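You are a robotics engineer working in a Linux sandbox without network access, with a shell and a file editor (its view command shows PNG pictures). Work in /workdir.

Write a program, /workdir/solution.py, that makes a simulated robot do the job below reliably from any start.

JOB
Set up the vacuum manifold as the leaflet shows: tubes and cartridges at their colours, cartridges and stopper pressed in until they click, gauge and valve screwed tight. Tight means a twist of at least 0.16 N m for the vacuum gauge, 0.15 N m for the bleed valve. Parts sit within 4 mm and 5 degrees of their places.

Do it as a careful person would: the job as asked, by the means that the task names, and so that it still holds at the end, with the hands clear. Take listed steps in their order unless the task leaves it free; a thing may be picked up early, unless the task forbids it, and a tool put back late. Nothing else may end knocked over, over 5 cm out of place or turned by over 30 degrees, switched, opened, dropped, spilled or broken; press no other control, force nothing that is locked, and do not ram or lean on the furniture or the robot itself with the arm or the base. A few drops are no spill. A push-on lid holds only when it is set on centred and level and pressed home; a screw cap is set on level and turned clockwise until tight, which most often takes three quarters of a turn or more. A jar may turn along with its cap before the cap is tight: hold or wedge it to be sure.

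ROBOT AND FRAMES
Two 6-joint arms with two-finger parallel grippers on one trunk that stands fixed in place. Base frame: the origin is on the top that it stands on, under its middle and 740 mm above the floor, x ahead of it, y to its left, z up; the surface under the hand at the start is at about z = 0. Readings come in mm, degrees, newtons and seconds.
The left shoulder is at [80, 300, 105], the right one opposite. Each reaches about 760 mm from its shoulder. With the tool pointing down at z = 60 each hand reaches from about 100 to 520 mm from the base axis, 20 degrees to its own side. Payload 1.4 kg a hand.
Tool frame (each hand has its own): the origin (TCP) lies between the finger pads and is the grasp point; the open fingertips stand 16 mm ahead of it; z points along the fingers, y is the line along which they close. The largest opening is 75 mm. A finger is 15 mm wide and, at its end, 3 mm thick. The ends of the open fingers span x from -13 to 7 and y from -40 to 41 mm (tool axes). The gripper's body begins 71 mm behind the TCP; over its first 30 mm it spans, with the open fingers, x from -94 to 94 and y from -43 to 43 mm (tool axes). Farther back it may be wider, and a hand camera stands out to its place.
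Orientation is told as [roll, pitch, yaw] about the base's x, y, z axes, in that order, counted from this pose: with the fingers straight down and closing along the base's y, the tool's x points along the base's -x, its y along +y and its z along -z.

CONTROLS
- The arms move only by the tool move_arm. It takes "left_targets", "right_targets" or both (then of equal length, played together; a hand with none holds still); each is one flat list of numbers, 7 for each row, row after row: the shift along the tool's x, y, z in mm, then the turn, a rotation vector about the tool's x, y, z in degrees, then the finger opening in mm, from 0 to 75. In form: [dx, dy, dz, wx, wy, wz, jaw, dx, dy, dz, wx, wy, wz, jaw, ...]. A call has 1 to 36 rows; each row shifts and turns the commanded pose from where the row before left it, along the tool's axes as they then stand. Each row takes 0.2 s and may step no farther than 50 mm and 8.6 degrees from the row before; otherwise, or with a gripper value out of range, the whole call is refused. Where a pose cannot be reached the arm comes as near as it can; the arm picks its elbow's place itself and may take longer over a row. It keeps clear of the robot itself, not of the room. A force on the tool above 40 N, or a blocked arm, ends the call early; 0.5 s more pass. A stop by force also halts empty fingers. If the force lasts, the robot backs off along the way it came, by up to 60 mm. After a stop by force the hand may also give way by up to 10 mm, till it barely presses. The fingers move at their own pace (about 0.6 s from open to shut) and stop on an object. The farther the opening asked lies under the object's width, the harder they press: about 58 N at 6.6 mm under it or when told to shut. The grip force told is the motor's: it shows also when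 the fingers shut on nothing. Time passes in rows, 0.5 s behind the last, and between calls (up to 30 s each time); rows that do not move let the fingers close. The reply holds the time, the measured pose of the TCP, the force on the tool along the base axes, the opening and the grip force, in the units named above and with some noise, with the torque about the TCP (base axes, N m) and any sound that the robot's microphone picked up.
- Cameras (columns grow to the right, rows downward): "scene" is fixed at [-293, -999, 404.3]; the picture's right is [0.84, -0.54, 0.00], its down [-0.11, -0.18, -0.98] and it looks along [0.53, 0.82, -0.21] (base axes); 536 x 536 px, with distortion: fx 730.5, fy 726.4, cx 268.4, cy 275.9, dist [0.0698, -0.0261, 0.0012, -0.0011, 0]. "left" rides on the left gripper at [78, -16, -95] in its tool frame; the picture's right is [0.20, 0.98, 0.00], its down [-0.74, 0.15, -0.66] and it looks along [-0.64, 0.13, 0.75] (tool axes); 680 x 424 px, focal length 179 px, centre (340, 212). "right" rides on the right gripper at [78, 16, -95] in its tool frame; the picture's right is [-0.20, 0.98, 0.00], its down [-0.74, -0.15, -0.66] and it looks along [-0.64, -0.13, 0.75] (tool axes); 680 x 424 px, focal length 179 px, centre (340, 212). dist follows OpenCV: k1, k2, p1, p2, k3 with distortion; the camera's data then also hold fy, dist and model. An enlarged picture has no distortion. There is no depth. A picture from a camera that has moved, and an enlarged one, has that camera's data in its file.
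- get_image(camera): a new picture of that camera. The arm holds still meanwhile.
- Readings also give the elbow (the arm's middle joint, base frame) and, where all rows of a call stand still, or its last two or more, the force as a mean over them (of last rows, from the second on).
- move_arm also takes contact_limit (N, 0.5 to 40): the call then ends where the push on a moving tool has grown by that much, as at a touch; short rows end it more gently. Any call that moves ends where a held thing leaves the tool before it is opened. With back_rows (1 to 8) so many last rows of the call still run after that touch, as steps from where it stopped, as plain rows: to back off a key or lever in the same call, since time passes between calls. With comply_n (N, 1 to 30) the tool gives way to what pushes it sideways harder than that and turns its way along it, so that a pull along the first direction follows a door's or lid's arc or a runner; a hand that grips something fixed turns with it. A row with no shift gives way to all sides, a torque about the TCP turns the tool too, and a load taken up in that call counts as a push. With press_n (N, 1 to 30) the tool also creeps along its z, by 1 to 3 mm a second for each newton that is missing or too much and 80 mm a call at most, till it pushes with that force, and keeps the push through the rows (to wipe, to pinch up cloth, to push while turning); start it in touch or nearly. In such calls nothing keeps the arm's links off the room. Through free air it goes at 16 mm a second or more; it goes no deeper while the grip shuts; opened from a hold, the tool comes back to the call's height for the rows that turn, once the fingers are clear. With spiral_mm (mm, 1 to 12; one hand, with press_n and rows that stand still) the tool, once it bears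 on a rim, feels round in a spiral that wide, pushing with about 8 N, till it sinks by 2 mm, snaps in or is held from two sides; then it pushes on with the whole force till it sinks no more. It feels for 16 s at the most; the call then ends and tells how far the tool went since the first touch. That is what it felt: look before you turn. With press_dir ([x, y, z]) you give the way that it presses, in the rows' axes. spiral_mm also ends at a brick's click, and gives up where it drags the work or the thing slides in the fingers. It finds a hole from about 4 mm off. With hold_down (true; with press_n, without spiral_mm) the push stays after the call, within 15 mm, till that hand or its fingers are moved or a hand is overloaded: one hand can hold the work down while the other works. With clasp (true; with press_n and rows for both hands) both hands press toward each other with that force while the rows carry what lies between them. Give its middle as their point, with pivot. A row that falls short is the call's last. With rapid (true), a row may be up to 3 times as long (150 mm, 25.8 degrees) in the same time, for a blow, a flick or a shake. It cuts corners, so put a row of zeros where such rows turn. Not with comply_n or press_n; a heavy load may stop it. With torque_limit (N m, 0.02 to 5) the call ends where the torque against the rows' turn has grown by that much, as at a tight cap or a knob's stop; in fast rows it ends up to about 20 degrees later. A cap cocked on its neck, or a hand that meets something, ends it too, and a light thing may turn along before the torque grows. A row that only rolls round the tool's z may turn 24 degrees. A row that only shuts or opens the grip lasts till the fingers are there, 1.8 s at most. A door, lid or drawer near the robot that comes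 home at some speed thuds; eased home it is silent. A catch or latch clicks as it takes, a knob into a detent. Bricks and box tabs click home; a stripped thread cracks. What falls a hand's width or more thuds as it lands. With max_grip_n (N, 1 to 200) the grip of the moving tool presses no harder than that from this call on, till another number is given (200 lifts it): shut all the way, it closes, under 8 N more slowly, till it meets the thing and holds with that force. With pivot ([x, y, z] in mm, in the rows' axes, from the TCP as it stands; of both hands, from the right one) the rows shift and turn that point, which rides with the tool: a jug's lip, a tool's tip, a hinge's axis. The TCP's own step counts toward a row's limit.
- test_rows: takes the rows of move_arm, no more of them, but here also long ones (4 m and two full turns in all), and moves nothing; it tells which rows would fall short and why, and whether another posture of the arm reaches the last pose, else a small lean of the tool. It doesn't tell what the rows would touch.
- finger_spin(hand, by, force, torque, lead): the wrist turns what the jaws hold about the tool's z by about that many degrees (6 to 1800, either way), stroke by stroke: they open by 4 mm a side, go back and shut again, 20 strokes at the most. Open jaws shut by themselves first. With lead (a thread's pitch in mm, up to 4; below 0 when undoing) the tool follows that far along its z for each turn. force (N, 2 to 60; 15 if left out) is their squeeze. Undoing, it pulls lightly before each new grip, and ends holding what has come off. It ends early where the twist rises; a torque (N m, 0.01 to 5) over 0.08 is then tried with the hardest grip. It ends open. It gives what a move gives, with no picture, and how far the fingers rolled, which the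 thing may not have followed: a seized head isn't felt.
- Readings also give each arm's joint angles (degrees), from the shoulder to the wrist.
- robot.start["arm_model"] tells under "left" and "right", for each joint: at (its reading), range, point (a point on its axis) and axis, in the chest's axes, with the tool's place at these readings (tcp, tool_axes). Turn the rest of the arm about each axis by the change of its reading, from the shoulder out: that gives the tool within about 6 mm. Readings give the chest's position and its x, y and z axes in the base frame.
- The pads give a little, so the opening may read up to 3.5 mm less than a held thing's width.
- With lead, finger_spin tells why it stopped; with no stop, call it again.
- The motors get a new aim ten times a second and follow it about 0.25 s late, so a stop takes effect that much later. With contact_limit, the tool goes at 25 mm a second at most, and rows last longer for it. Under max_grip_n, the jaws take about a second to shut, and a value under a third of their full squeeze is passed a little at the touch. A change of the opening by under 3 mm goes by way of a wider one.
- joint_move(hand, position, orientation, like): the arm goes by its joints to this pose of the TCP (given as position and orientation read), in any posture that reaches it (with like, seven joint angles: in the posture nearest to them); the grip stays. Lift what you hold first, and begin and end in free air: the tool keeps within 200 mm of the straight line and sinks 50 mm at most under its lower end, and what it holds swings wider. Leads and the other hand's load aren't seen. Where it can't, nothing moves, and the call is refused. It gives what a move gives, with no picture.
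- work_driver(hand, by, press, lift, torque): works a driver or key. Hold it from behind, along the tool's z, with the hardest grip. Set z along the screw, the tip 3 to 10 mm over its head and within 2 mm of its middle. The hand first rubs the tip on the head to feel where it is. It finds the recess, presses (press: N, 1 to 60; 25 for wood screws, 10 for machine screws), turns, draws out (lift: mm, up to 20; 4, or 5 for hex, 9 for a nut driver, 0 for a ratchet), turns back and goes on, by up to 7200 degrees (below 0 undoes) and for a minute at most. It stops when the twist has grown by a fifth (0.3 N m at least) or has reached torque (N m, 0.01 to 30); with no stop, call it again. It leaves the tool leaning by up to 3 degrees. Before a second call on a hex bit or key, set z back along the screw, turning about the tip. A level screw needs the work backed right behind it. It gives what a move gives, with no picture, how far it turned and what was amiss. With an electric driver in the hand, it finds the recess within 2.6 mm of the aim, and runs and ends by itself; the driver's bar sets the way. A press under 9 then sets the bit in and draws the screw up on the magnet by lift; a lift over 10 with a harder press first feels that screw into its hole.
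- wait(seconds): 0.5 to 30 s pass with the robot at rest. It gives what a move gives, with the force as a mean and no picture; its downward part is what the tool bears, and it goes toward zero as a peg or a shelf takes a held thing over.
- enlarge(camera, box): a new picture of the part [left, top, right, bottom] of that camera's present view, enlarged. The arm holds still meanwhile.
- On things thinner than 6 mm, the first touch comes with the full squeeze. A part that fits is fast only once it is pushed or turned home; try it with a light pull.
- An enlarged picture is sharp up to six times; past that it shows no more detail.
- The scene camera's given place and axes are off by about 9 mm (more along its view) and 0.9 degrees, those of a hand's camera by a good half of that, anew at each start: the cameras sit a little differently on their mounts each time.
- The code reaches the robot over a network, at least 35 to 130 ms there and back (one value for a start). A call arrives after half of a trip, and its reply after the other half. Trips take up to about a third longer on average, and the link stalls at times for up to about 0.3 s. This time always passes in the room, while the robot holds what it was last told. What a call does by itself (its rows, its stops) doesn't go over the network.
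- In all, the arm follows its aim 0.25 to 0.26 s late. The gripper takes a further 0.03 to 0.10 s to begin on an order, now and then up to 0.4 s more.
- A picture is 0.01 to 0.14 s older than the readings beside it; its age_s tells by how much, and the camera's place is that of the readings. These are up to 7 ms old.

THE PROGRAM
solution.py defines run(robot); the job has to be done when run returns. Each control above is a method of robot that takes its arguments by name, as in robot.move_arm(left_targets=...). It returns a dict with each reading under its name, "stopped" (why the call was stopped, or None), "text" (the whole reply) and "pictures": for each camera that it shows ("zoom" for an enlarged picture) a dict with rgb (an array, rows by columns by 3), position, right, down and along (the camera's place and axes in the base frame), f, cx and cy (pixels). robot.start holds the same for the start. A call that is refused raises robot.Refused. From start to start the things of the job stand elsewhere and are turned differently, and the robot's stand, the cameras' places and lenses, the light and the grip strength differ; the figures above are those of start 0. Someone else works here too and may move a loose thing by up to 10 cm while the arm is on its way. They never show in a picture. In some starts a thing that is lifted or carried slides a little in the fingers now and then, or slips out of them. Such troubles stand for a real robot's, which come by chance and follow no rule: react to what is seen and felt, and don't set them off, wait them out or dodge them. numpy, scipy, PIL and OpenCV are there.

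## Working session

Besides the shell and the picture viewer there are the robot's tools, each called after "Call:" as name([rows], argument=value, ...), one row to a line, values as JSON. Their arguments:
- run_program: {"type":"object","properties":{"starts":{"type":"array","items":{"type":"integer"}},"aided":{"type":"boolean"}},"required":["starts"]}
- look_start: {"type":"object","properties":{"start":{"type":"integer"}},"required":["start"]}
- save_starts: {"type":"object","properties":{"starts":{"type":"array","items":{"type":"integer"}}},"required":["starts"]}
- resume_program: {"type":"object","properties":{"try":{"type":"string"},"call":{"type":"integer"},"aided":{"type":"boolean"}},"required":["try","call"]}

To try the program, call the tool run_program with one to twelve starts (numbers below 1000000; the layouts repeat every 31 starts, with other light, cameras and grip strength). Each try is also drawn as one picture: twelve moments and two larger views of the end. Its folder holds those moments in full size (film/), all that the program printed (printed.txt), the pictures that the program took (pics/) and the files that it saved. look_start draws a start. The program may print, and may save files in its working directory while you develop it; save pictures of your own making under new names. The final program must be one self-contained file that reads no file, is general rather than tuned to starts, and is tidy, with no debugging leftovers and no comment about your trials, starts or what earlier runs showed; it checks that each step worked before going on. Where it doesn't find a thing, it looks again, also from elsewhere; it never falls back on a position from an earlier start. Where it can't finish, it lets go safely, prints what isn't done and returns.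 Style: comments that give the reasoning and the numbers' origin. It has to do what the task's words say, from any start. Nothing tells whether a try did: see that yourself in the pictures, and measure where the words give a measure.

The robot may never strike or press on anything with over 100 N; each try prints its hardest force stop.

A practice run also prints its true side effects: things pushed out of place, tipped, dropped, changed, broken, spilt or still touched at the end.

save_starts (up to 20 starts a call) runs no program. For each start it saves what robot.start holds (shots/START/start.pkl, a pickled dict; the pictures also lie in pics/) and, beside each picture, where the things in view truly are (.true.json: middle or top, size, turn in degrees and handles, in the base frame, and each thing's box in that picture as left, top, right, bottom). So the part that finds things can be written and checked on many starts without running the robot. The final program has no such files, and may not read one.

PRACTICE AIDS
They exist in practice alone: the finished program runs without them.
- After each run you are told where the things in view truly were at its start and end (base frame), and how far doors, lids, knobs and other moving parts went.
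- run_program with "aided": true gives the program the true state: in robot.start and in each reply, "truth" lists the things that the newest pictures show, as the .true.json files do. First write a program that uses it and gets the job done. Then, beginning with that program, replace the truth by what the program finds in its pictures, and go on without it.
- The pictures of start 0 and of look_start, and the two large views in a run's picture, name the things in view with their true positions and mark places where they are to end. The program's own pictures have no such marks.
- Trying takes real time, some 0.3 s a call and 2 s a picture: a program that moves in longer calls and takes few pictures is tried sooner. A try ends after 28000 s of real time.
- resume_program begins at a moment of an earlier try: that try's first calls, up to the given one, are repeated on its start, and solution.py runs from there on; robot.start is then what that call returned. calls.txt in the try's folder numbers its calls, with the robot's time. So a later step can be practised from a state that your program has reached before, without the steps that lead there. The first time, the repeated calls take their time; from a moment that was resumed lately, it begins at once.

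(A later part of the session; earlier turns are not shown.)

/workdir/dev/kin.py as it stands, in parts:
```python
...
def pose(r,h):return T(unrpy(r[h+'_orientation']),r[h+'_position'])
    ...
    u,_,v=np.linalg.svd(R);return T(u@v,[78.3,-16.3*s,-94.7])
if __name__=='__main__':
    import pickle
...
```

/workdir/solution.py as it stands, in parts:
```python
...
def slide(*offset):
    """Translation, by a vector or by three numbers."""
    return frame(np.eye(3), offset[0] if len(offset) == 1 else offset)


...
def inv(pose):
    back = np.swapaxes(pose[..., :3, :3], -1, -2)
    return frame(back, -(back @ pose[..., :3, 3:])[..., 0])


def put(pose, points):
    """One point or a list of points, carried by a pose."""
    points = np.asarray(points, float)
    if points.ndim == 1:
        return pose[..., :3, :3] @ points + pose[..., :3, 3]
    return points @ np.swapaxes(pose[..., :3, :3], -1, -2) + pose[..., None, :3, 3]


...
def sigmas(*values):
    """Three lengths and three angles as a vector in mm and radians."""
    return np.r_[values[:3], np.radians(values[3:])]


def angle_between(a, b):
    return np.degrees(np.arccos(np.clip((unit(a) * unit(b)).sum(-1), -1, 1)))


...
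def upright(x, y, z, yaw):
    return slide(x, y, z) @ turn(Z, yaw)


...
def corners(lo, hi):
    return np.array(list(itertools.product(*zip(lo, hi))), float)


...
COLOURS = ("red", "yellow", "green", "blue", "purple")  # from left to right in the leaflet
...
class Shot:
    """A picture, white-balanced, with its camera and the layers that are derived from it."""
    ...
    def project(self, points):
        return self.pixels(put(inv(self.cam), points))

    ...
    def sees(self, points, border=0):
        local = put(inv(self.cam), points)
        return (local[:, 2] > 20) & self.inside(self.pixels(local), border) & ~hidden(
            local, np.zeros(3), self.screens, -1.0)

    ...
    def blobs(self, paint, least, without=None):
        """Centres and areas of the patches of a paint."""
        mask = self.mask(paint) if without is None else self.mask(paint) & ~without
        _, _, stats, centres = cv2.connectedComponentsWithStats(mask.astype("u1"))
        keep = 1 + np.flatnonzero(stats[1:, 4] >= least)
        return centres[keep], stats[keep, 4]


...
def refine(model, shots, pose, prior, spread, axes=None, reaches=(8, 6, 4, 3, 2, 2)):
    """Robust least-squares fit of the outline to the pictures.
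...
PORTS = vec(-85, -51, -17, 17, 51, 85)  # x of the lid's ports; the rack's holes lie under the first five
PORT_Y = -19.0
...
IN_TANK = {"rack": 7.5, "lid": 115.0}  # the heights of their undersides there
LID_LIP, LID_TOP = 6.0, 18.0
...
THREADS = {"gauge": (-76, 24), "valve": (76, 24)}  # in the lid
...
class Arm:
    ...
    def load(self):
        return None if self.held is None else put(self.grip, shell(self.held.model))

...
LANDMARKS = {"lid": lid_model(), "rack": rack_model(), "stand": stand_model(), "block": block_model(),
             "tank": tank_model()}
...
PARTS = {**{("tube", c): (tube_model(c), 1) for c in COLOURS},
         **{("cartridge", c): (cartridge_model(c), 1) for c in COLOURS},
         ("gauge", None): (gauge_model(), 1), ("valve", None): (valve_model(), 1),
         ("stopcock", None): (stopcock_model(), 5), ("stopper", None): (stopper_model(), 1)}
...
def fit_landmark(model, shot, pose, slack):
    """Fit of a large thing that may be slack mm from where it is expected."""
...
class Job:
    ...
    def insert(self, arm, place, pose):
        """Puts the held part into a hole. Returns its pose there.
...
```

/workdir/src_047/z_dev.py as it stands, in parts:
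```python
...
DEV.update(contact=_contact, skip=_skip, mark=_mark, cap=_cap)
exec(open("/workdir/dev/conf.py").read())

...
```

View /tmp/w/fin0.png

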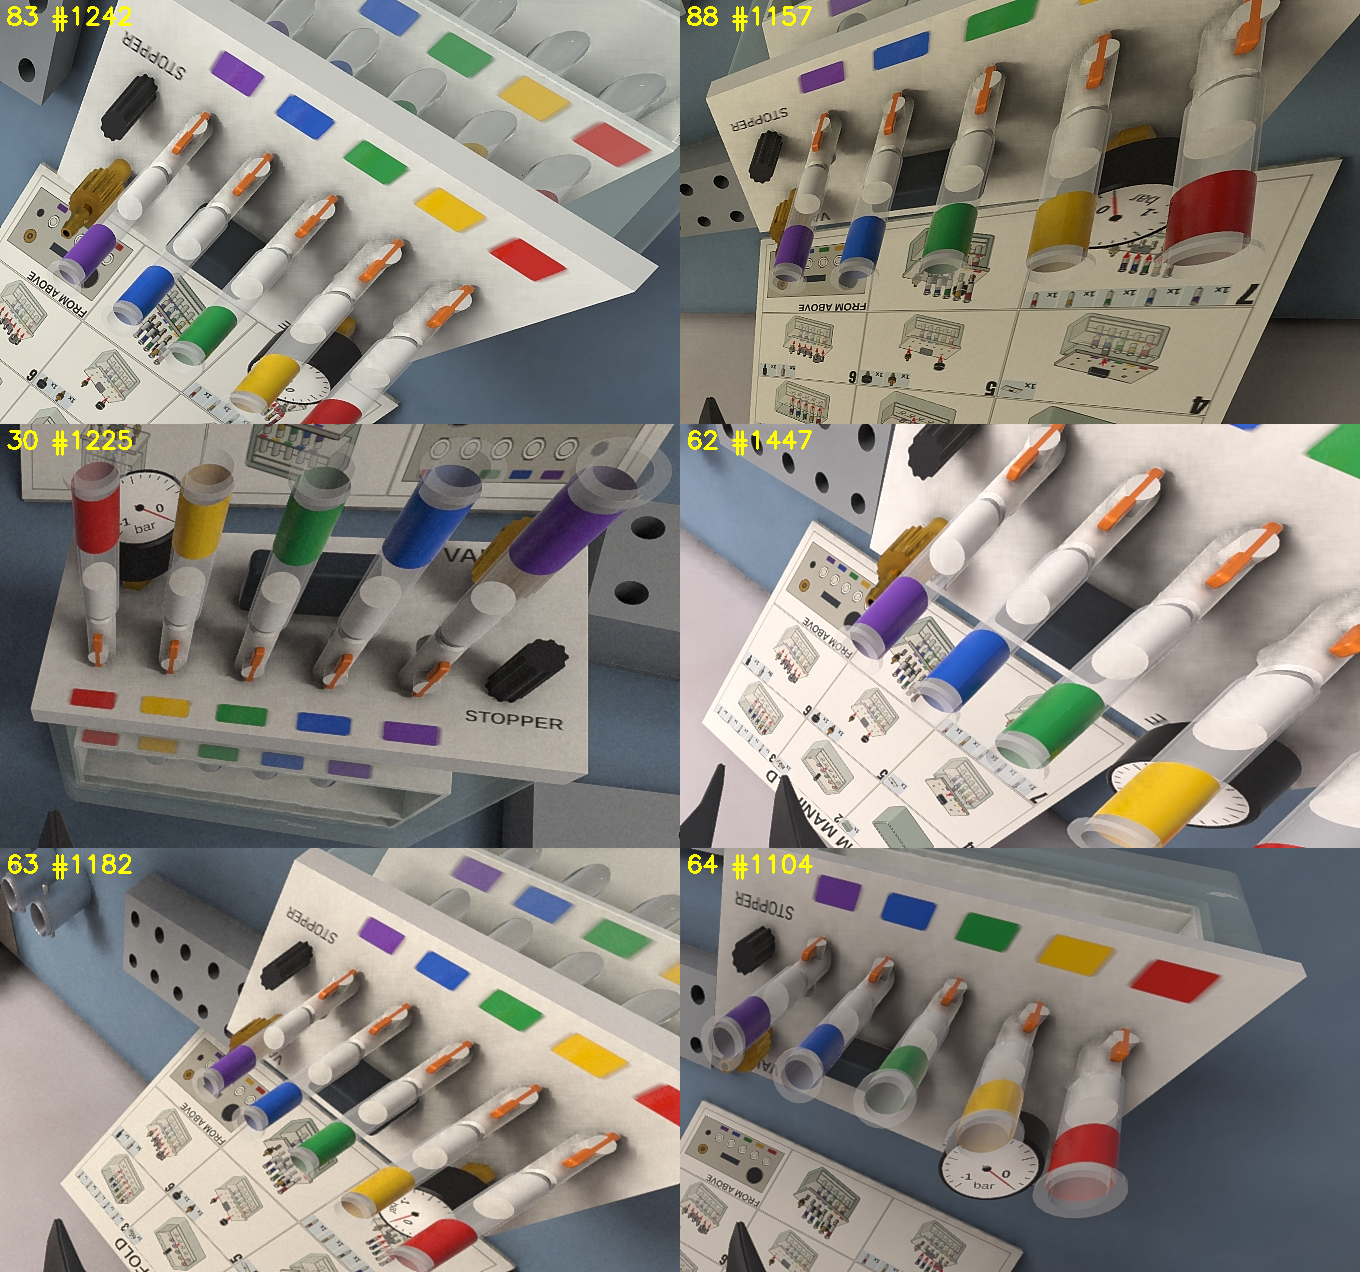

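View /tmp/w/fin1.png

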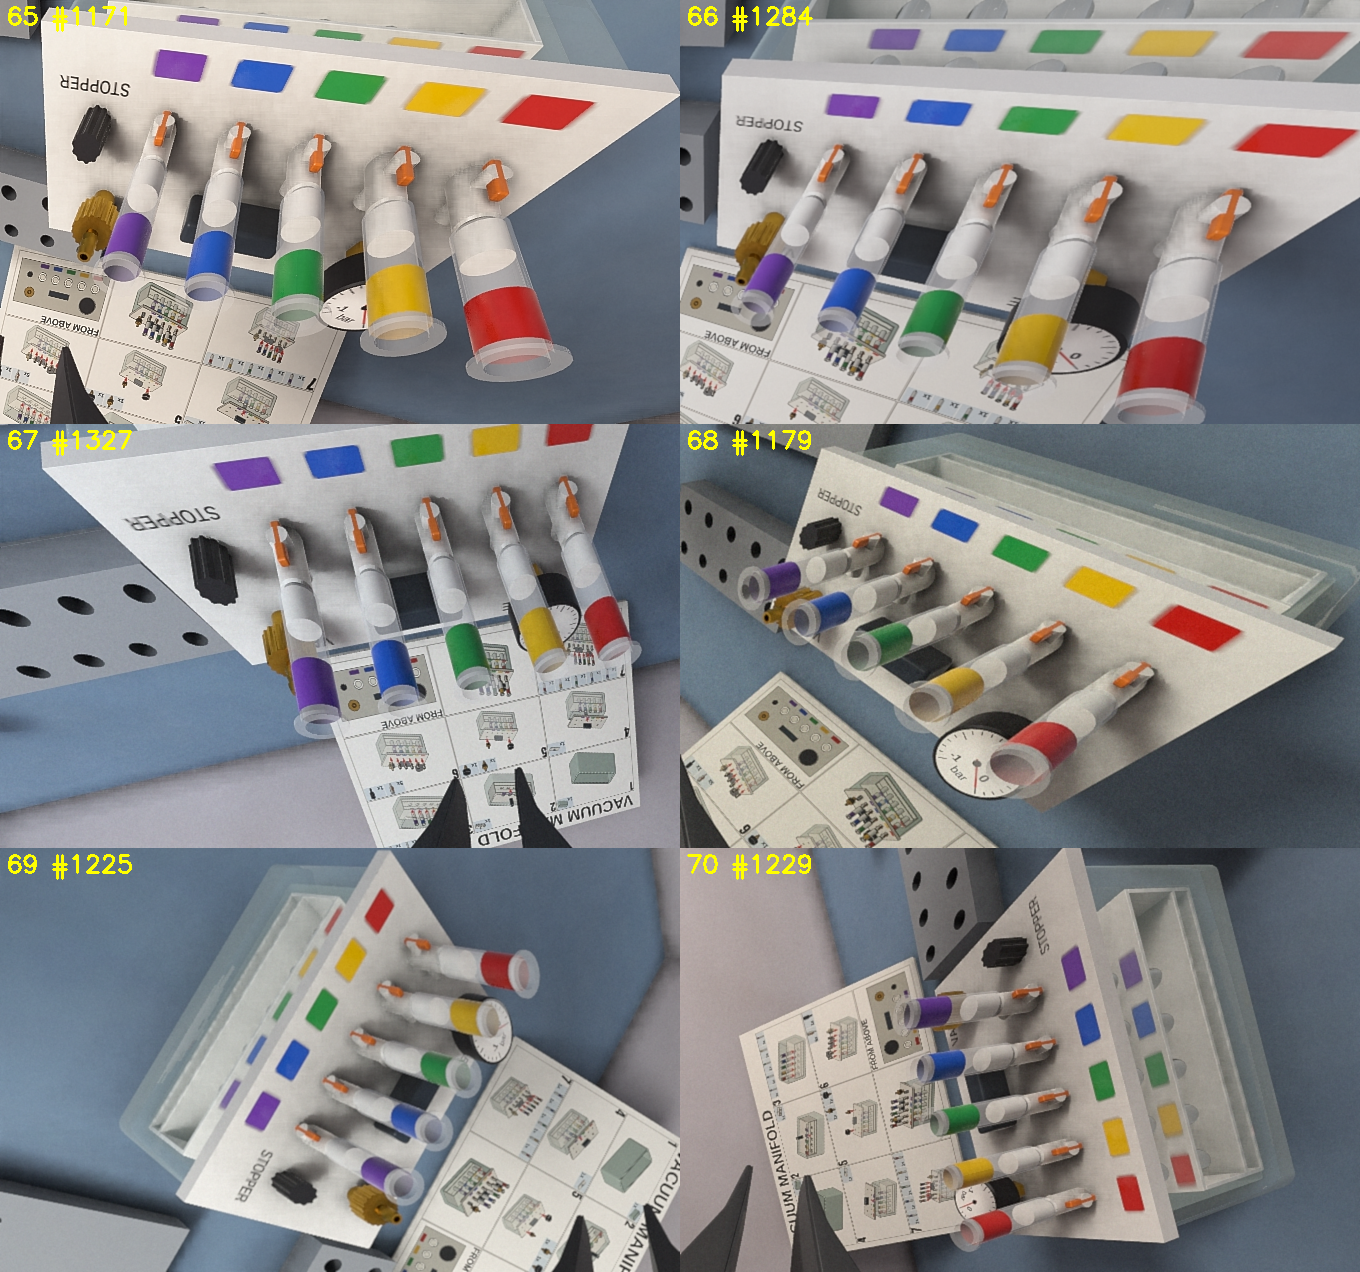

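```bash
cd /workdir; grep -n "^class Shot" -A24 solution.py; grep -n "^IN_TANK\|^THREADS\|^LID_TOP\|^PORTS" solution.py; cat > /tmp/w/meas.py <<'E'
import sys; sys.path.insert(0,'/workdir')
from solution import *
import glob,json,os
LY={83:109,88:209,30:511,62:160,63:110,64:9,65:209,66:109,67:-89,68:109,69:-89,70:9}
def shot_of(f):
    p=json.load(open(f)); p['rgb']=np.ascontiguousarray(cv2.imread(f[:-4]+'png')[...,::-1])
    s=Shot(p,np.ones(3)); s.cam=s.read; s.screens=[]; s.n=int(os.path.basename(f).split('_')[0]); return s
lid=LANDMARKS['lid']
for st in map(int,sys.argv[1:]):
    fs=sorted(glob.glob(f'/workdir/runs/047_start{st}/pics/*_zoom.json'),key=lambda p:int(os.path.basename(p).split('_')[0]))
    # the lid while the stopcocks are set: gauge and valve are tight by then, and not yet hidden by cartridges
    out={'gauge':[],'valve':[]}
    for f in fs[int(len(fs)*0.6):]:
        p=json.load(open(f))
        if p['f']>600 or min(len(v) for v in out.values())>=5: continue
        s=shot_of(f)
        guess=upright(328,LY[st],IN_TANK['lid'],-90)
        if not s.sees(put(guess,[(0,0,LID_TOP)]),40)[0] or s.cam[2,3]<190: continue
        fit=fit_landmark(lid,s,guess,30)
        if fit.good<0.8 or fit.count<250: continue
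        for k in out:
            m=PARTS[k,None][0]; pose=fit.pose@slide(*THREADS[k],LID_TOP-10)
            if not s.sees(put(pose,[(0,0,30)]),25)[0] or angle_between(s.cam[:3,3]-pose[:3,3],Z)<35: continue
            g=max((refine(m,[s],pose@slide(0,0,d),pose@slide(0,0,d),sigmas(.2,.2,3,.3,.3,5),pose,(6,4,3,2,2)) for d in (0,1.5,3)),key=lambda x:x.good)
            if g.good>0.65 and g.count>60: out[k].append(round(float((inv(pose)@g.pose)[2,3]),1))
    print(st,{k:(round(float(np.median(v)),1) if v else None,v[:6]) for k,v in out.items()},flush=True)
E
(timeout 280 python3 /tmp/w/meas.py 83 62 67 88 30 63 &  timeout 280 python3 /tmp/w/meas.py 69 64 65 66 68 70; wait)
```

```text
229:class Shot:
230-    """A picture, white-balanced, with its camera and the layers that are derived from it."""
231-
232-    def __init__(self, picture, gains):
233-        self.rgb, self.gains, self.f = picture["rgb"], gains, picture["f"]
234-        self.centre = vec(picture["cx"], picture["cy"]) - 0.5
235-        self.size = vec(*self.rgb.shape[1::-1])
236-        u, _, v = np.linalg.svd(np.array([picture["right"], picture["down"], picture["along"]]).T)
237-        self.read = frame(u @ v, picture["position"])
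238-        self.cam = self.read
239-        self.screens = []  # convex solids, in the camera's frame, that hide what lies behind them
240-        self.robot = self.known = False  # masks of the robot, and of the things that were known to be there
241-        self.pale = 1.0  # the share of their saturation that paints keep; less behind clear plastic
242-        self.cache = {}
243-
244-    def pixels(self, local):
245-        return self.centre + self.f * local[..., :2] / np.maximum(local[..., 2:], 1)
246-
247-    def project(self, points):
248-        return self.pixels(put(inv(self.cam), points))
249-
250-    def inside(self, uv, border=0):
251-        return (uv >= border).all(-1) & (uv < self.size - 1 - border).all(-1)
252-
253-    def sees(self, points, border=0):
552:PORTS = vec(-85, -51, -17, 17, 51, 85)  # x of the lid's ports; the rack's holes lie under the first five
555:IN_TANK = {"rack": 7.5, "lid": 115.0}  # the heights of their undersides there
561:THREADS = {"gauge": (-76, 24), "valve": (76, 24)}  # in the lid
83 {'gauge': (None, []), 'valve': (None, [])}
69 {'gauge': (None, []), 'valve': (-0.8, [-0.8])}
64 {'gauge': (0.7, [0.7]), 'valve': (-0.6, [-0.6, -0.7])}
62 {'gauge': (None, []), 'valve': (None, [])}
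65 {'gauge': (0.1, [0.1]), 'valve': (None, [])}
67 {'gauge': (None, []), 'valve': (-0.6, [-0.6])}
66 {'gauge': (None, []), 'valve': (None, [])}
88 {'gauge': (0.2, [0.2, 0.1, 0.2, 0.4]), 'valve': (-0.2, [-0.4, -0.0])}
68 {'gauge': (-0.2, [-0.2]), 'valve': (None, [])}
30 {'gauge': (0.1, [0.2, 0.1, 0.1, 0.1]), 'valve': (-0.8, [-0.6, -0.8, -0.9, -0.7])}
70 {'gauge': (None, []), 'valve': (None, [])}
63 {'gauge': (0.2, [0.2, 0.2]), 'valve': (-0.7, [-0.5, -0.8, -0.8, 0.1])}
```

```bash
cd /workdir; cat > /tmp/w/tubes.py <<'E'
import sys; sys.path.insert(0,'/workdir')
from solution import *
import glob,json,os
LY={83:109,88:209,30:511,62:160,63:110,64:9,65:209,66:109,67:-89,68:109,69:-89,70:9}
ims=[]
for st in (83,88,62,64,65,67,69,70):
    fs=sorted(glob.glob(f'/workdir/runs/047_start{st}/pics/*_zoom.json'),key=lambda p:int(os.path.basename(p).split('_')[0]))
    best=None
    for f in fs[int(len(fs)*0.15):int(len(fs)*0.7)]:
        p=json.load(open(f))
        if p['f']>750: continue
        p['rgb']=np.ascontiguousarray(cv2.imread(f[:-4]+'png')[...,::-1])
        s=Shot(p,np.ones(3)); s.cam=s.read; s.screens=[]
        tops=put(upright(328,LY[st],0,-90),[(x,PORT_Y,95) for x in PORTS[:5]])
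        if not s.sees(tops,5).all(): continue
        score=sum(min(len(s.blobs(c,40)[0]),2) for c in COLOURS)
        white=(p['rgb'][tuple(np.rint(s.project(tops)).astype(int).T[::-1])].min(1)).mean()
        if score>=9 and (best is None or score>best[0]) and int(os.path.basename(f).split('_')[0])<760: best=(score,f)
    im=cv2.imread(best[1][:-4]+'png') if best else np.zeros((424,680,3),'u1')
    cv2.putText(im,f"{st} #{os.path.basename(best[1]).split('_')[0] if best else ''}",(6,24),0,.8,(0,255,255),2); ims.append(im)
cv2.imwrite('/tmp/w/tubes.png',np.vstack([np.hstack(ims[i:i+2]) for i in (0,2,4,6)]))
E
timeout 200 python3 /tmp/w/tubes.py
```

```text
(no output)
```

View /tmp/w/tubes.png

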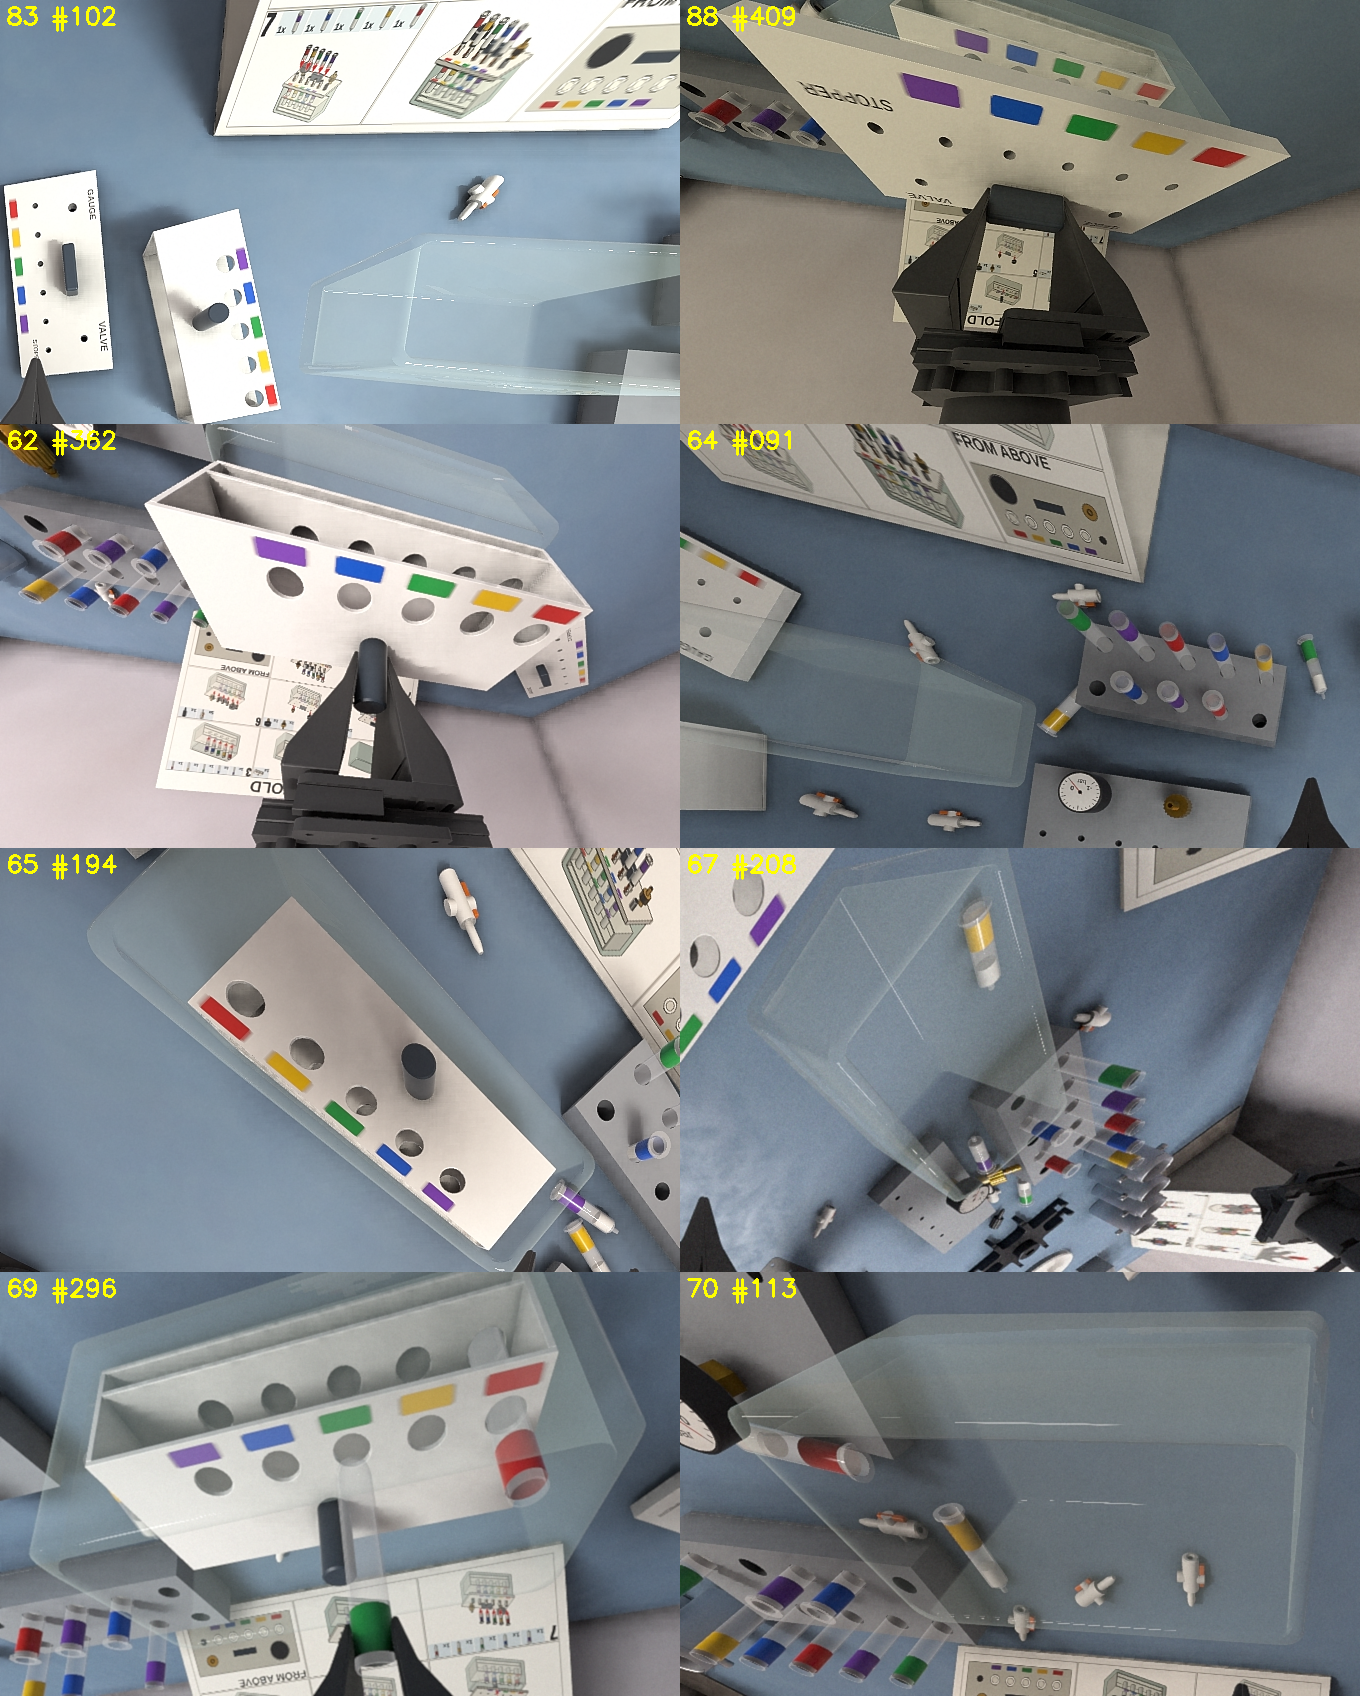

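```bash
cd /workdir; ls -la solution.py; python3 -c "import solution; print('import ok')"; ls runs | grep 047; ls runs/047_start83 | head; ls runs/047_start83/pics | wc -l; sed -n 1,60p runs/047_start83/printed.txt | cut -c1-200
```

```text
-rw-r--r-- 1 agent agent 172330 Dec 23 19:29 solution.py
import ok
047_start30
047_start62
047_start63
047_start64
047_start65
047_start66
047_start67
047_start68
047_start69
047_start70
047_start83
047_start88
calls.txt
film
film.png
pics
printed.txt
solution.py
734
the gauge is tight at 0.34 N m
the valve is tight at 0.35 N m
the stopper has clicked
trying anew: the stopper does not show where it was left
trying anew: the stopcock does not show where it was left
trying anew: the right arm cannot reach there
trying anew: the stopcock does not show where it was left
the red cartridge has clicked
the blue cartridge has clicked
the purple cartridge has clicked
the yellow cartridge has clicked
trying anew: the green cartridge was missed by the fingers
trying anew: no grip takes the green cartridge
trying anew: the green cartridge cannot be taken where it seems to be
trying anew: no grip takes the green cartridge
trying anew: no grip takes the green cartridge
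trying anew: the green cartridge cannot be taken where it seems to be
trying anew: the green cartridge was missed by the fingers
trying anew: the green cartridge was missed by the fingers
trying anew: the green cartridge was missed by the fingers
the green cartridge has clicked
the manifold is set up
```

```bash
cd /workdir; head -30 runs/047_start83/calls.txt | cut -c1-200; wc -l runs/047_start83/calls.txt; ls runs/047_start83/pics | grep png | sed -n 1,20p; ls runs/047_start83/film; grep -n "^def \|^class \|    def " solution.py | head -200
```

```text
1 2.8 s move_arm
2 2.9 s enlarge
3 5.5 s move_arm
4 5.6 s enlarge
5 10.4 s move_arm
6 10.6 s get_image
7 10.7 s enlarge
8 10.8 s enlarge
9 11.7 s enlarge
10 16.0 s move_arm
11 16.1 s get_image
12 16.3 s enlarge
13 16.4 s enlarge
14 16.5 s enlarge
15 16.7 s enlarge
16 24.6 s move_arm
17 25.6 s move_arm
18 25.7 s get_image
19 25.8 s enlarge
20 25.9 s enlarge
21 26.3 s enlarge
22 26.8 s enlarge
23 27.0 s enlarge
24 34.8 s move_arm
25 34.9 s get_image
26 35.0 s enlarge
27 35.1 s enlarge
28 35.2 s enlarge
29 38.7 s move_arm
30 38.9 s get_image
1184 runs/047_start83/calls.txt
000_left.png
000_right.png
000_scene.png
002_zoom.png
005_zoom.png
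007_left.png
009_zoom.png
010_zoom.png
011_zoom.png
014_right.png
015_zoom.png
016_zoom.png
017_zoom.png
018_zoom.png
022_left.png
023_zoom.png
024_zoom.png
025_zoom.png
026_zoom.png
027_zoom.png
00_0s.png
01_40s.png
02_114s.png
03_189s.png
04_313s.png
05_439s.png
06_678s.png
07_938s.png
08_1162s.png
09_1364s.png
10_1693s.png
11_1902s.png
30:def vec(*values):
34:def unit(v):
38:def frame(rotation, position):
44:def slide(*offset):
49:def turn(axis, angle, centre=None):
56:def inv(pose):
61:def put(pose, points):
69:def exp6(x):
74:def log6(pose):
78:def adjoint(pose):
86:def sigmas(*values):
91:def angle_between(a, b):
95:def wrap(angle):
99:def heading(v):
103:def upright(x, y, z, yaw):
107:def levelled(pose, z):
112:def between(a, b, count):
119:def distance(a, b):
125:def corners(lo, hi):
129:def hull(points):
134:def hidden(points, eye, solids, shrink=0.25):
156:def arm_base(side):
160:def joint_axes(side):
165:def links(side, q):
175:def forward(side, q):
179:def inverse(side, pose):
199:def margin(q):
211:def nominal_camera(side):
229:class Shot:
232:    def __init__(self, picture, gains):
244:    def pixels(self, local):
247:    def project(self, points):
250:    def inside(self, uv, border=0):
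253:    def sees(self, points, border=0):
258:    def on_plane(self, uv, z):
264:    def sample(self, layer, uv):
268:    def cached(self, key, make):
274:    def image(self):
278:    def hsv(self):
282:    def blueness(self):
287:    def shade(self):
289:        def make():
296:    def mask(self, paint):
297:        def make():
314:    def layer(self, name):
316:        def make():
324:    def edge_maps(self, name, step, faint=0.06):
326:        def make():
339:    def blobs(self, paint, least, without=None):
347:class Model:
350:    def __init__(self, gap, layer="rgb", faint=2.0):
359:    def line(self, a, b, trim=0.8):
367:    def rectangle(self, x, y, z, length, width, trim=2.0):
372:    def ring(self, place, z, radius):
377:    def piece(self, points, opaque):
382:    def box(self, lo, hi, edges=True, opaque=True):
390:    def cone(self, z0, z1, r0, r1=None, rims=(1, 1), place=EYE, opaque=True, paint=None):
406:    def spots(self, points, normal, paint, weight):
409:    def edges(self, eye):
432:def outline(model, shot, pose):
445:def snap(image, uv, normals, reach):
464:def shifted(model, shot, pose, reach, step=2):
480:class Fit:
483:    def __init__(self, pose, points=np.zeros((0, 3)), met=np.zeros(0, bool), information=None):
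488:    def tip(self):
494:def refine(model, shots, pose, prior, spread, axes=None, reaches=(8, 6, 4, 3, 2, 2)):
534:def paint_score(model, shot, poses):
566:def rack_model():
583:def lid_model():
597:def tank_model():
611:def block_model():
622:def stand_model():
633:def slim(m, length, rests, patch, small=(0.004, 0.012)):
644:def tube_model(colour):
654:def cartridge_model(colour):
667:def stopcock_model():
685:def stopper_model():
694:def valve_model():
706:def gauge_model():
719:def finger_model(side):
739:def hand_pieces(opening):
762:def weight_torques(side, frames):
773:def correction(side, terms, q, slopes=False):
793:class Calibration:
796:    def __init__(self):
800:    def camera(self, side, q, read):
804:    def landmark(self, pose, z):
810:    def add(self, shot, number, fit):
816:    def solve(self, rounds=3):
866:class Thing:
867:    def __init__(self, kind, model, pose, colour=None):
878:    def middle(self):
881:    def bulk(self):
885:def shell(model, step=20):
900:def hand_balls(side, opening):
913:def arm_bulk(side, q, opening, berth=0):
937:def bulk_distance(points, radii, bulk, far=FAR):
955:def silhouette(shot, pieces, grow):
968:class Room:
971:    def __init__(self):
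977:    def of_kind(self, kind, colour=None):
980:    def one(self, kind):
983:    def vacant(self, pose, but=None):
987:    def chart(self, shots):
1029:    def lean_board(self, tank):
1039:    def fill_clutter(self):
1052:    def open_at(self, point):
1058:    def distance(self, points, radii, ignore=(), extra=(), table=True):
1084:class Trouble(Exception):
1088:class Lost(Trouble):
1091:    def __init__(self, thing, why, dropped=False):
1096:class Arm:
1097:    def __init__(self, robot, name, room, calibration):
1115:    def take(self, reply):
1124:    def tip(self):
1129:    def tool(self):
1134:    def posture(self):
1139:    def as_read(self, poses):
1150:    def develop(self, picture):
1158:    def robot_mask(self, shot):
1166:    def picture(self, box=None):
1171:    def pixels(self, points):
1176:    def zoom(self, points, slack=8.0):
1187:    def find_fingers(self):
1200:    def clearance(self, poses, opening, load=None, ignore=(), q=None, alone=False):
1222:    def lowest(self, poses, opening, load=None):
1229:    def load(self):
1232:    def route(self, goal):
1236:        def length(a, b):
1239:        def room_at(q):
1249:        def free(q, roomy):
1256:        def clear(a, b, roomy):
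1281:    def postures(self, start, goal, count):
1299:    def send(self, commands, **options):
1327:    def feel_hold(self):
1339:    def follow(self, poses, speed, still=0, **options):
1353:    def line(self, goal, speed=12.0, **options):
1358:    def travel(self, goal):
1385:    def edge(self, poses):
1394:    def choose_aside(self):
1401:    def stand_aside(self):
1405:    def locate_command(self):
1413:    def make_up(self, pose, share=0.8):
1417:    def step(self, pose):
1427:    def creep(self, poses):
1440:    def jaws(self, opening, **options):
1444:    def retreat(self):
1454:    def spin(self, pose):
1458:    def swing(self, pose, angle, height, still=0, **options):
1465:    def braced(self, poses, force):
1473:    def push(self, pose, force):
1502:def bounds(model, pose):
1507:def poses_from_marks(model, shot, z=0.0):
1537:def fit_landmark(model, shot, pose, slack):
1553:def rest_axes(model, pose):
1559:def scale_at(shot, pose):
1564:def spun(patch, rest, place_at, count):
1571:def ranged(model, first, second, pose):
1579:def fit_part(model, shot, guesses, slack, loose=1.0, seated=False):
1599:def best_painted(model, shots, poses, count):
1605:def fit_freely(model, shots, pose):
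1612:def lever_evidence(model, shot, pose):
1619:def stands_out(model, shot, fit):
1626:def convincing(fit, seated=False, expected=False):
1635:class Finder:
1638:    def __init__(self, arms, room, calibration):
1644:    def register(self, thing, z):
1648:    def recalibrate(self, shots=()):
1658:    def relocate(self, thing, pose):
1664:    def screen(self, shot, *subjects):
1674:    def in_view(self, arm, points):
1681:    def sight(self, arm, thing, slack):
1692:    def acquaint(self, things, reach=700):
1700:                def views():
1715:    def spot_landmarks(self, arm, shots):
1735:    def sight_by_marks(self, arm, thing, shots):
1748:    def tank_guesses(self, shots):
1785:    def find_tank(self):
1813:    def look_at(self, arm, points, reach, avoid=(), along=-Z):
1845:    def scan(self, arm):
1859:    def survey(self):
1875:    def sweep(self):
1890:    def missing(self):
1893:    def holes(self, kind):
1905:    def sockets(self, kind, colour):
1921:    def tops(self):
1926:    def support(self, point):
1931:    def landing(self, shot, uv, height):
1938:    def dark_spots(self):
1944:    def seeds(self, shots, raised):
1979:    def patches(self, shot, model, place, reach, cramped=False):
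1991:    def plausible(self, thing):
1996:    def lying_fits(self, shot, key, place):
2005:    def identify(self, shot, key, place=None):
2022:    def identify_propped(self, shots, key, place):
2061:    def nearest_arm(self, place):
2064:    def close_up(self, points, before, along, fixture=None):
2078:    def search_holes(self, fixture, place, keys, spread, views):
2088:    def search_place(self, place, keys, views):
2105:    def follow_seeds(self, shots, views, raised=False):
```

```bash
cd /workdir; cmp solution.py runs/047_start83/solution.py && echo same; cat runs/047_start83/pics/022_left.json | head -40; ls runs/047_start83/pics | grep -c true; grep -n "^class \|    def " solution.py | sed -n 165,260p; sed -n '/^def run/,$p' solution.py
```

```text
same
{"position": [214.0, 403.2, 543.2], "right": [0.7793, -0.1083, 0.6171], "down": [0.0901, -0.9553, -0.2814], "along": [0.6201, 0.2749, -0.7348], "f": 179.3, "cx": 340.0, "cy": 212.0, "age_s": 0.052}0
2693:    def goals(self, thing):
2702:    def socket(self, thing):
2708:    def stopovers(self, thing):
2712:    def plan(self, thing):
2727:    def askew(self, stopcock):
2733:    def pick(self, arm, thing, grip, tool):
2775:    def lift(self, arm):
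2787:    def unwedge(self, arm, fixture):
2806:    def bring(self, arm, place):
2823:    def leave(self, arm, thing, place, pose):
2843:    def check_seating(self, arm, thing, pose):
2858:    def lay(self, arm, pose):
2865:    def sink(self, arm, pose, top, bottom):
2874:    def wiggle(self, arm, pose, height):
2883:    def press_home(self, arm, pose):
2900:    def insert(self, arm, place, pose):
2916:        def tool_at(height, aim):
2936:    def ease_in(self, arm, place, pose):
2944:        def tool_at(inward, depth, lean):
2963:    def screw(self, arm, pose):
2995:    def twist_grip(self, stopcock):
3006:    def face_front(self, stopcock):
3032:    def deliver(self, arm, place):
3045:    def advance(self, thing):
3067:    def put_down(self, arm):
3083:    def let_down(self, arm, places, count=1500):
3099:    def recover(self, trouble):
3119:    def complete(self, kinds, searches=1):
3139:    def review(self, kinds, slack):
3152:    def undone(self):
3158:    def assemble(self):
3171:    def withdraw(self):
def run(robot):
    job = Job(robot)
    try:
        job.prepare()
        job.assemble()
    except (Trouble, robot.Refused) as trouble:
        print("stopped:", trouble)
    job.withdraw()
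    print("not done: " + ", ".join(job.undone()) if job.undone() else "the manifold is set up")
```

```bash
cd /workdir; for s in 83 88 62 64 65 67 69 70; do echo -n "$s: "; ls runs/047_start$s/film | tr '\n' ' '; echo; done; cat /tmp/w/meas.py | head -70
```

```text
83: 00_0s.png 01_40s.png 02_114s.png 03_189s.png 04_313s.png 05_439s.png 06_678s.png 07_938s.png 08_1162s.png 09_1364s.png 10_1693s.png 11_1902s.png 
88: 00_0s.png 01_42s.png 02_122s.png 03_186s.png 04_260s.png 05_401s.png 06_555s.png 07_852s.png 08_997s.png 09_1166s.png 10_1437s.png 11_1659s.png 
62: 00_0s.png 01_59s.png 02_111s.png 03_194s.png 04_325s.png 05_454s.png 06_701s.png 07_908s.png 08_1126s.png 09_1394s.png 10_1628s.png 11_1981s.png 
64: 00_0s.png 01_40s.png 02_92s.png 03_177s.png 04_255s.png 05_358s.png 06_495s.png 07_686s.png 08_896s.png 09_1107s.png 10_1294s.png 11_1504s.png 
65: 00_0s.png 01_42s.png 02_121s.png 03_185s.png 04_263s.png 05_410s.png 06_573s.png 07_879s.png 08_1034s.png 09_1216s.png 10_1507s.png 11_1693s.png 
67: 00_0s.png 01_38s.png 02_112s.png 03_174s.png 04_299s.png 05_431s.png 06_658s.png 07_915s.png 08_1134s.png 09_1331s.png 10_1641s.png 11_1868s.png 
69: 00_0s.png 01_54s.png 02_104s.png 03_177s.png 04_285s.png 05_439s.png 06_605s.png 07_838s.png 08_1032s.png 09_1279s.png 10_1493s.png 11_1748s.png 
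70: 00_0s.png 01_63s.png 02_120s.png 03_210s.png 04_293s.png 05_453s.png 06_639s.png 07_935s.png 08_1096s.png 09_1353s.png 10_1581s.png 11_1862s.png 
import sys; sys.path.insert(0,'/workdir')
from solution import *
import glob,json,os
LY={83:109,88:209,30:511,62:160,63:110,64:9,65:209,66:109,67:-89,68:109,69:-89,70:9}
def shot_of(f):
    p=json.load(open(f)); p['rgb']=np.ascontiguousarray(cv2.imread(f[:-4]+'png')[...,::-1])
    s=Shot(p,np.ones(3)); s.cam=s.read; s.screens=[]; s.n=int(os.path.basename(f).split('_')[0]); return s
lid=LANDMARKS['lid']
for st in map(int,sys.argv[1:]):
    fs=sorted(glob.glob(f'/workdir/runs/047_start{st}/pics/*_zoom.json'),key=lambda p:int(os.path.basename(p).split('_')[0]))
    # the lid while the stopcocks are set: gauge and valve are tight by then, and not yet hidden by cartridges
    out={'gauge':[],'valve':[]}
    for f in fs[int(len(fs)*0.6):]:
        p=json.load(open(f))
        if p['f']>600 or min(len(v) for v in out.values())>=5: continue
        s=shot_of(f)
        guess=upright(328,LY[st],IN_TANK['lid'],-90)
        if not s.sees(put(guess,[(0,0,LID_TOP)]),40)[0] or s.cam[2,3]<190: continue
        fit=fit_landmark(lid,s,guess,30)
        if fit.good<0.8 or fit.count<250: continue
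        for k in out:
            m=PARTS[k,None][0]; pose=fit.pose@slide(*THREADS[k],LID_TOP-10)
            if not s.sees(put(pose,[(0,0,30)]),25)[0] or angle_between(s.cam[:3,3]-pose[:3,3],Z)<35: continue
            g=max((refine(m,[s],pose@slide(0,0,d),pose@slide(0,0,d),sigmas(.2,.2,3,.3,.3,5),pose,(6,4,3,2,2)) for d in (0,1.5,3)),key=lambda x:x.good)
            if g.good>0.65 and g.count>60: out[k].append(round(float((inv(pose)@g.pose)[2,3]),1))
    print(st,{k:(round(float(np.median(v)),1) if v else None,v[:6]) for k,v in out.items()},flush=True)
```

```bash
cd /workdir; sed -n 3139,3185p solution.py; sed -n 566,596p solution.py; grep -n "^IN_TANK\|^RACK\|^TUBE\|^COLOURS" solution.py
```

```text
    def review(self, kinds, slack):
        """Looks at the parts on the lid once more: a neighbour may have been bumped. A lever may be askew by slack."""
        lid = self.room.one("lid")
        arm = self.finder.nearest_arm(lid.middle)
        with contextlib.suppress(Trouble):
            arm.other.stand_aside()
            self.finder.look_at(arm, put(lid.pose, corners((-100, -30, LID_TOP), (100, 30, 110))), 240, along=unit(X - Z))
        for thing in [t for t in self.room.things if t.seat is lid and t.kind in kinds]:
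            if not self.finder.check(arm, thing):
                self.recover(Lost(thing, "does not show at its place"))
            elif thing.kind == "stopcock" and abs(self.askew(thing)) > slack and self.finder.look_again(thing):
                thing.done = abs(self.askew(thing)) <= slack

    def undone(self):
        """Names of all that is not done."""
        return ([t.name for t in self.room.things if not t.done and any(t.kind in kinds for kinds in STEPS)]
                + [" ".join(filter(None, key[::-1])) + " (not found)" for key in self.finder.missing()]
                + [kind + " (not found)" for kind in ("tank", "rack", "lid") if self.room.one(kind) is None])

    def assemble(self):
        if not all(map(self.room.one, ("tank", "rack", "lid"))):
            raise Trouble("the manifold was not found")
        for _ in range(3):
            for kinds in STEPS:
                if "cartridge" in kinds:  # under them the levers are hard to get at
                    self.review(("stopcock",), SLACK - 0.5)
                    self.complete(("stopcock",))
                self.complete(kinds)
            self.review(sum(STEPS[3:], ()), SLACK)
            if not self.undone():
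                return

    def withdraw(self):
        """Leaves both hands empty and away from the work."""
        for arm in self.arms:
            try:
                if arm.held is not None:
                    self.put_down(arm)
                arm.retreat()
                arm.travel(arm.aside)
            except Trouble as trouble:
                print("while withdrawing:", trouble)


def run(robot):
    job = Job(robot)
    try:
def rack_model():
    m = Model(2.5)
    m.box((-100, -41, RACK_TOP - 2.5), (100, 41, RACK_TOP))
    m.box((-97, -41, 16), (97, 41, 18.5), edges=False)
    for lo, hi in ((-100, -97), (97, 100)):
        m.box((lo, -41, 0), (hi, 41, RACK_TOP - 2.5), edges=False)
    for x, y in itertools.product((-100, 100), (-41, 41)):
        m.line((x, y, 0), (x, y, RACK_TOP), 3)
    m.cone(RACK_TOP, 104.4, 8.65, rims=(1, 1), place=slide(0, 14, 0))
    m.marks = [((x, -34.25, RACK_TOP), colour) for x, colour in zip(PORTS, COLOURS)]
    for x in PORTS[:5]:
        m.ring(slide(x, PORT_Y, 0), RACK_TOP, 8.6)
        m.rectangle(x, -34.25, RACK_TOP, 21.3, 8.4)
    m.bulk = [(slide(0, 0, RACK_TOP / 2), vec(100, 41, RACK_TOP / 2), 0.0), m.bulk[-1]]
    return m


def lid_model():
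    m = Model(3.0)
    m.box((-114, -54, LID_LIP), (114, 54, LID_TOP))
    m.box((-25.3, 8.5, LID_TOP), (25.3, 21.5, 43), edges=False)
    m.gap = 1.6
    for x, y, radius in [(x, PORT_Y, 3.3) for x in PORTS] + [(*THREADS["gauge"], 5.25), (*THREADS["valve"], 4.2)]:
        m.ring(slide(x, y, 0), LID_TOP, radius)
    m.gap = 2.2
    m.marks = [((x, -45.1, LID_TOP), colour) for x, colour in zip(PORTS, COLOURS)]
    for x in PORTS[:5]:
        m.rectangle(x, -45.1, LID_TOP, 21.5, 9.3)
    return m


221:COLOURS = ("red", "yellow", "green", "blue", "purple")  # from left to right in the leaflet
555:IN_TANK = {"rack": 7.5, "lid": 115.0}  # the heights of their undersides there
557:RACK_TOP, RACK_FLOOR = 61.5, 3.0
```

```bash
mkdir -p /tmp/w; cat > /tmp/w/tubes2.py <<'EOF'
import sys; sys.path.insert(0,'/workdir')
from solution import *
import glob,json,os
from multiprocessing import Pool
LY={83:109,88:209,30:511,62:160,63:110,64:9,65:209,66:109,67:-89,68:109,69:-89,70:9}
def shot_of(f):
    p=json.load(open(f)); p['rgb']=np.ascontiguousarray(cv2.imread(f[:-4]+'png')[...,::-1])
    s=Shot(p,np.ones(3)); s.cam=s.read; s.screens=[]; s.n=int(os.path.basename(f).split('_')[0]); return s
def work(st):
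    cv2.setNumThreads(1)
    fs=sorted(glob.glob(f'/workdir/runs/047_start{st}/pics/*_zoom.json'),key=lambda p:int(os.path.basename(p).split('_')[0]))
    pose=upright(328,LY[st],IN_TANK['rack'],-90)
    tiles=[]
    for f in fs[int(len(fs)*0.25):int(len(fs)*0.8)]:
        s=shot_of(f)
        pts=put(pose,[(x,PORT_Y,95) for x in PORTS[:5]])
        if not s.sees(pts,5).all() or s.cam[2,3]<150: continue
        uv=s.project(put(pose,corners((-105,-45,50),(105,45,120))))
        if isinstance(uv,tuple): uv=uv[0]
        lo=np.maximum(uv.min(0)-10,0).astype(int); hi=(uv.max(0)+10).astype(int)
        im=cv2.imread(f[:-4]+'png')[lo[1]:hi[1],lo[0]:hi[0]]
        if min(im.shape[:2])<60: continue
        k=200/max(im.shape[:2]); im=cv2.resize(im,None,fx=k,fy=k,interpolation=cv2.INTER_AREA)
        t=np.zeros((200,200,3),np.uint8); t[:im.shape[0],:im.shape[1]]=im[:200,:200]
        cv2.putText(t,str(s.n),(2,14),0,0.5,(0,255,255),2)
        tiles.append(t)
    while len(tiles)%9: tiles.append(np.zeros((200,200,3),np.uint8))
    cv2.imwrite(f'/tmp/w/t_{st}.png',np.vstack([np.hstack(tiles[i:i+9]) for i in range(0,len(tiles),9)]))
    return st,len(tiles)
if __name__=='__main__':
    print(Pool(4).map(work,[83,88,62,64,65,67,69,70]))
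EOF
cd /tmp/w && timeout 500 python3 tubes2.py
```

```text
[(83, 63), (88, 54), (62, 72), (64, 63), (65, 63), (67, 72), (69, 63), (70, 63)]
```

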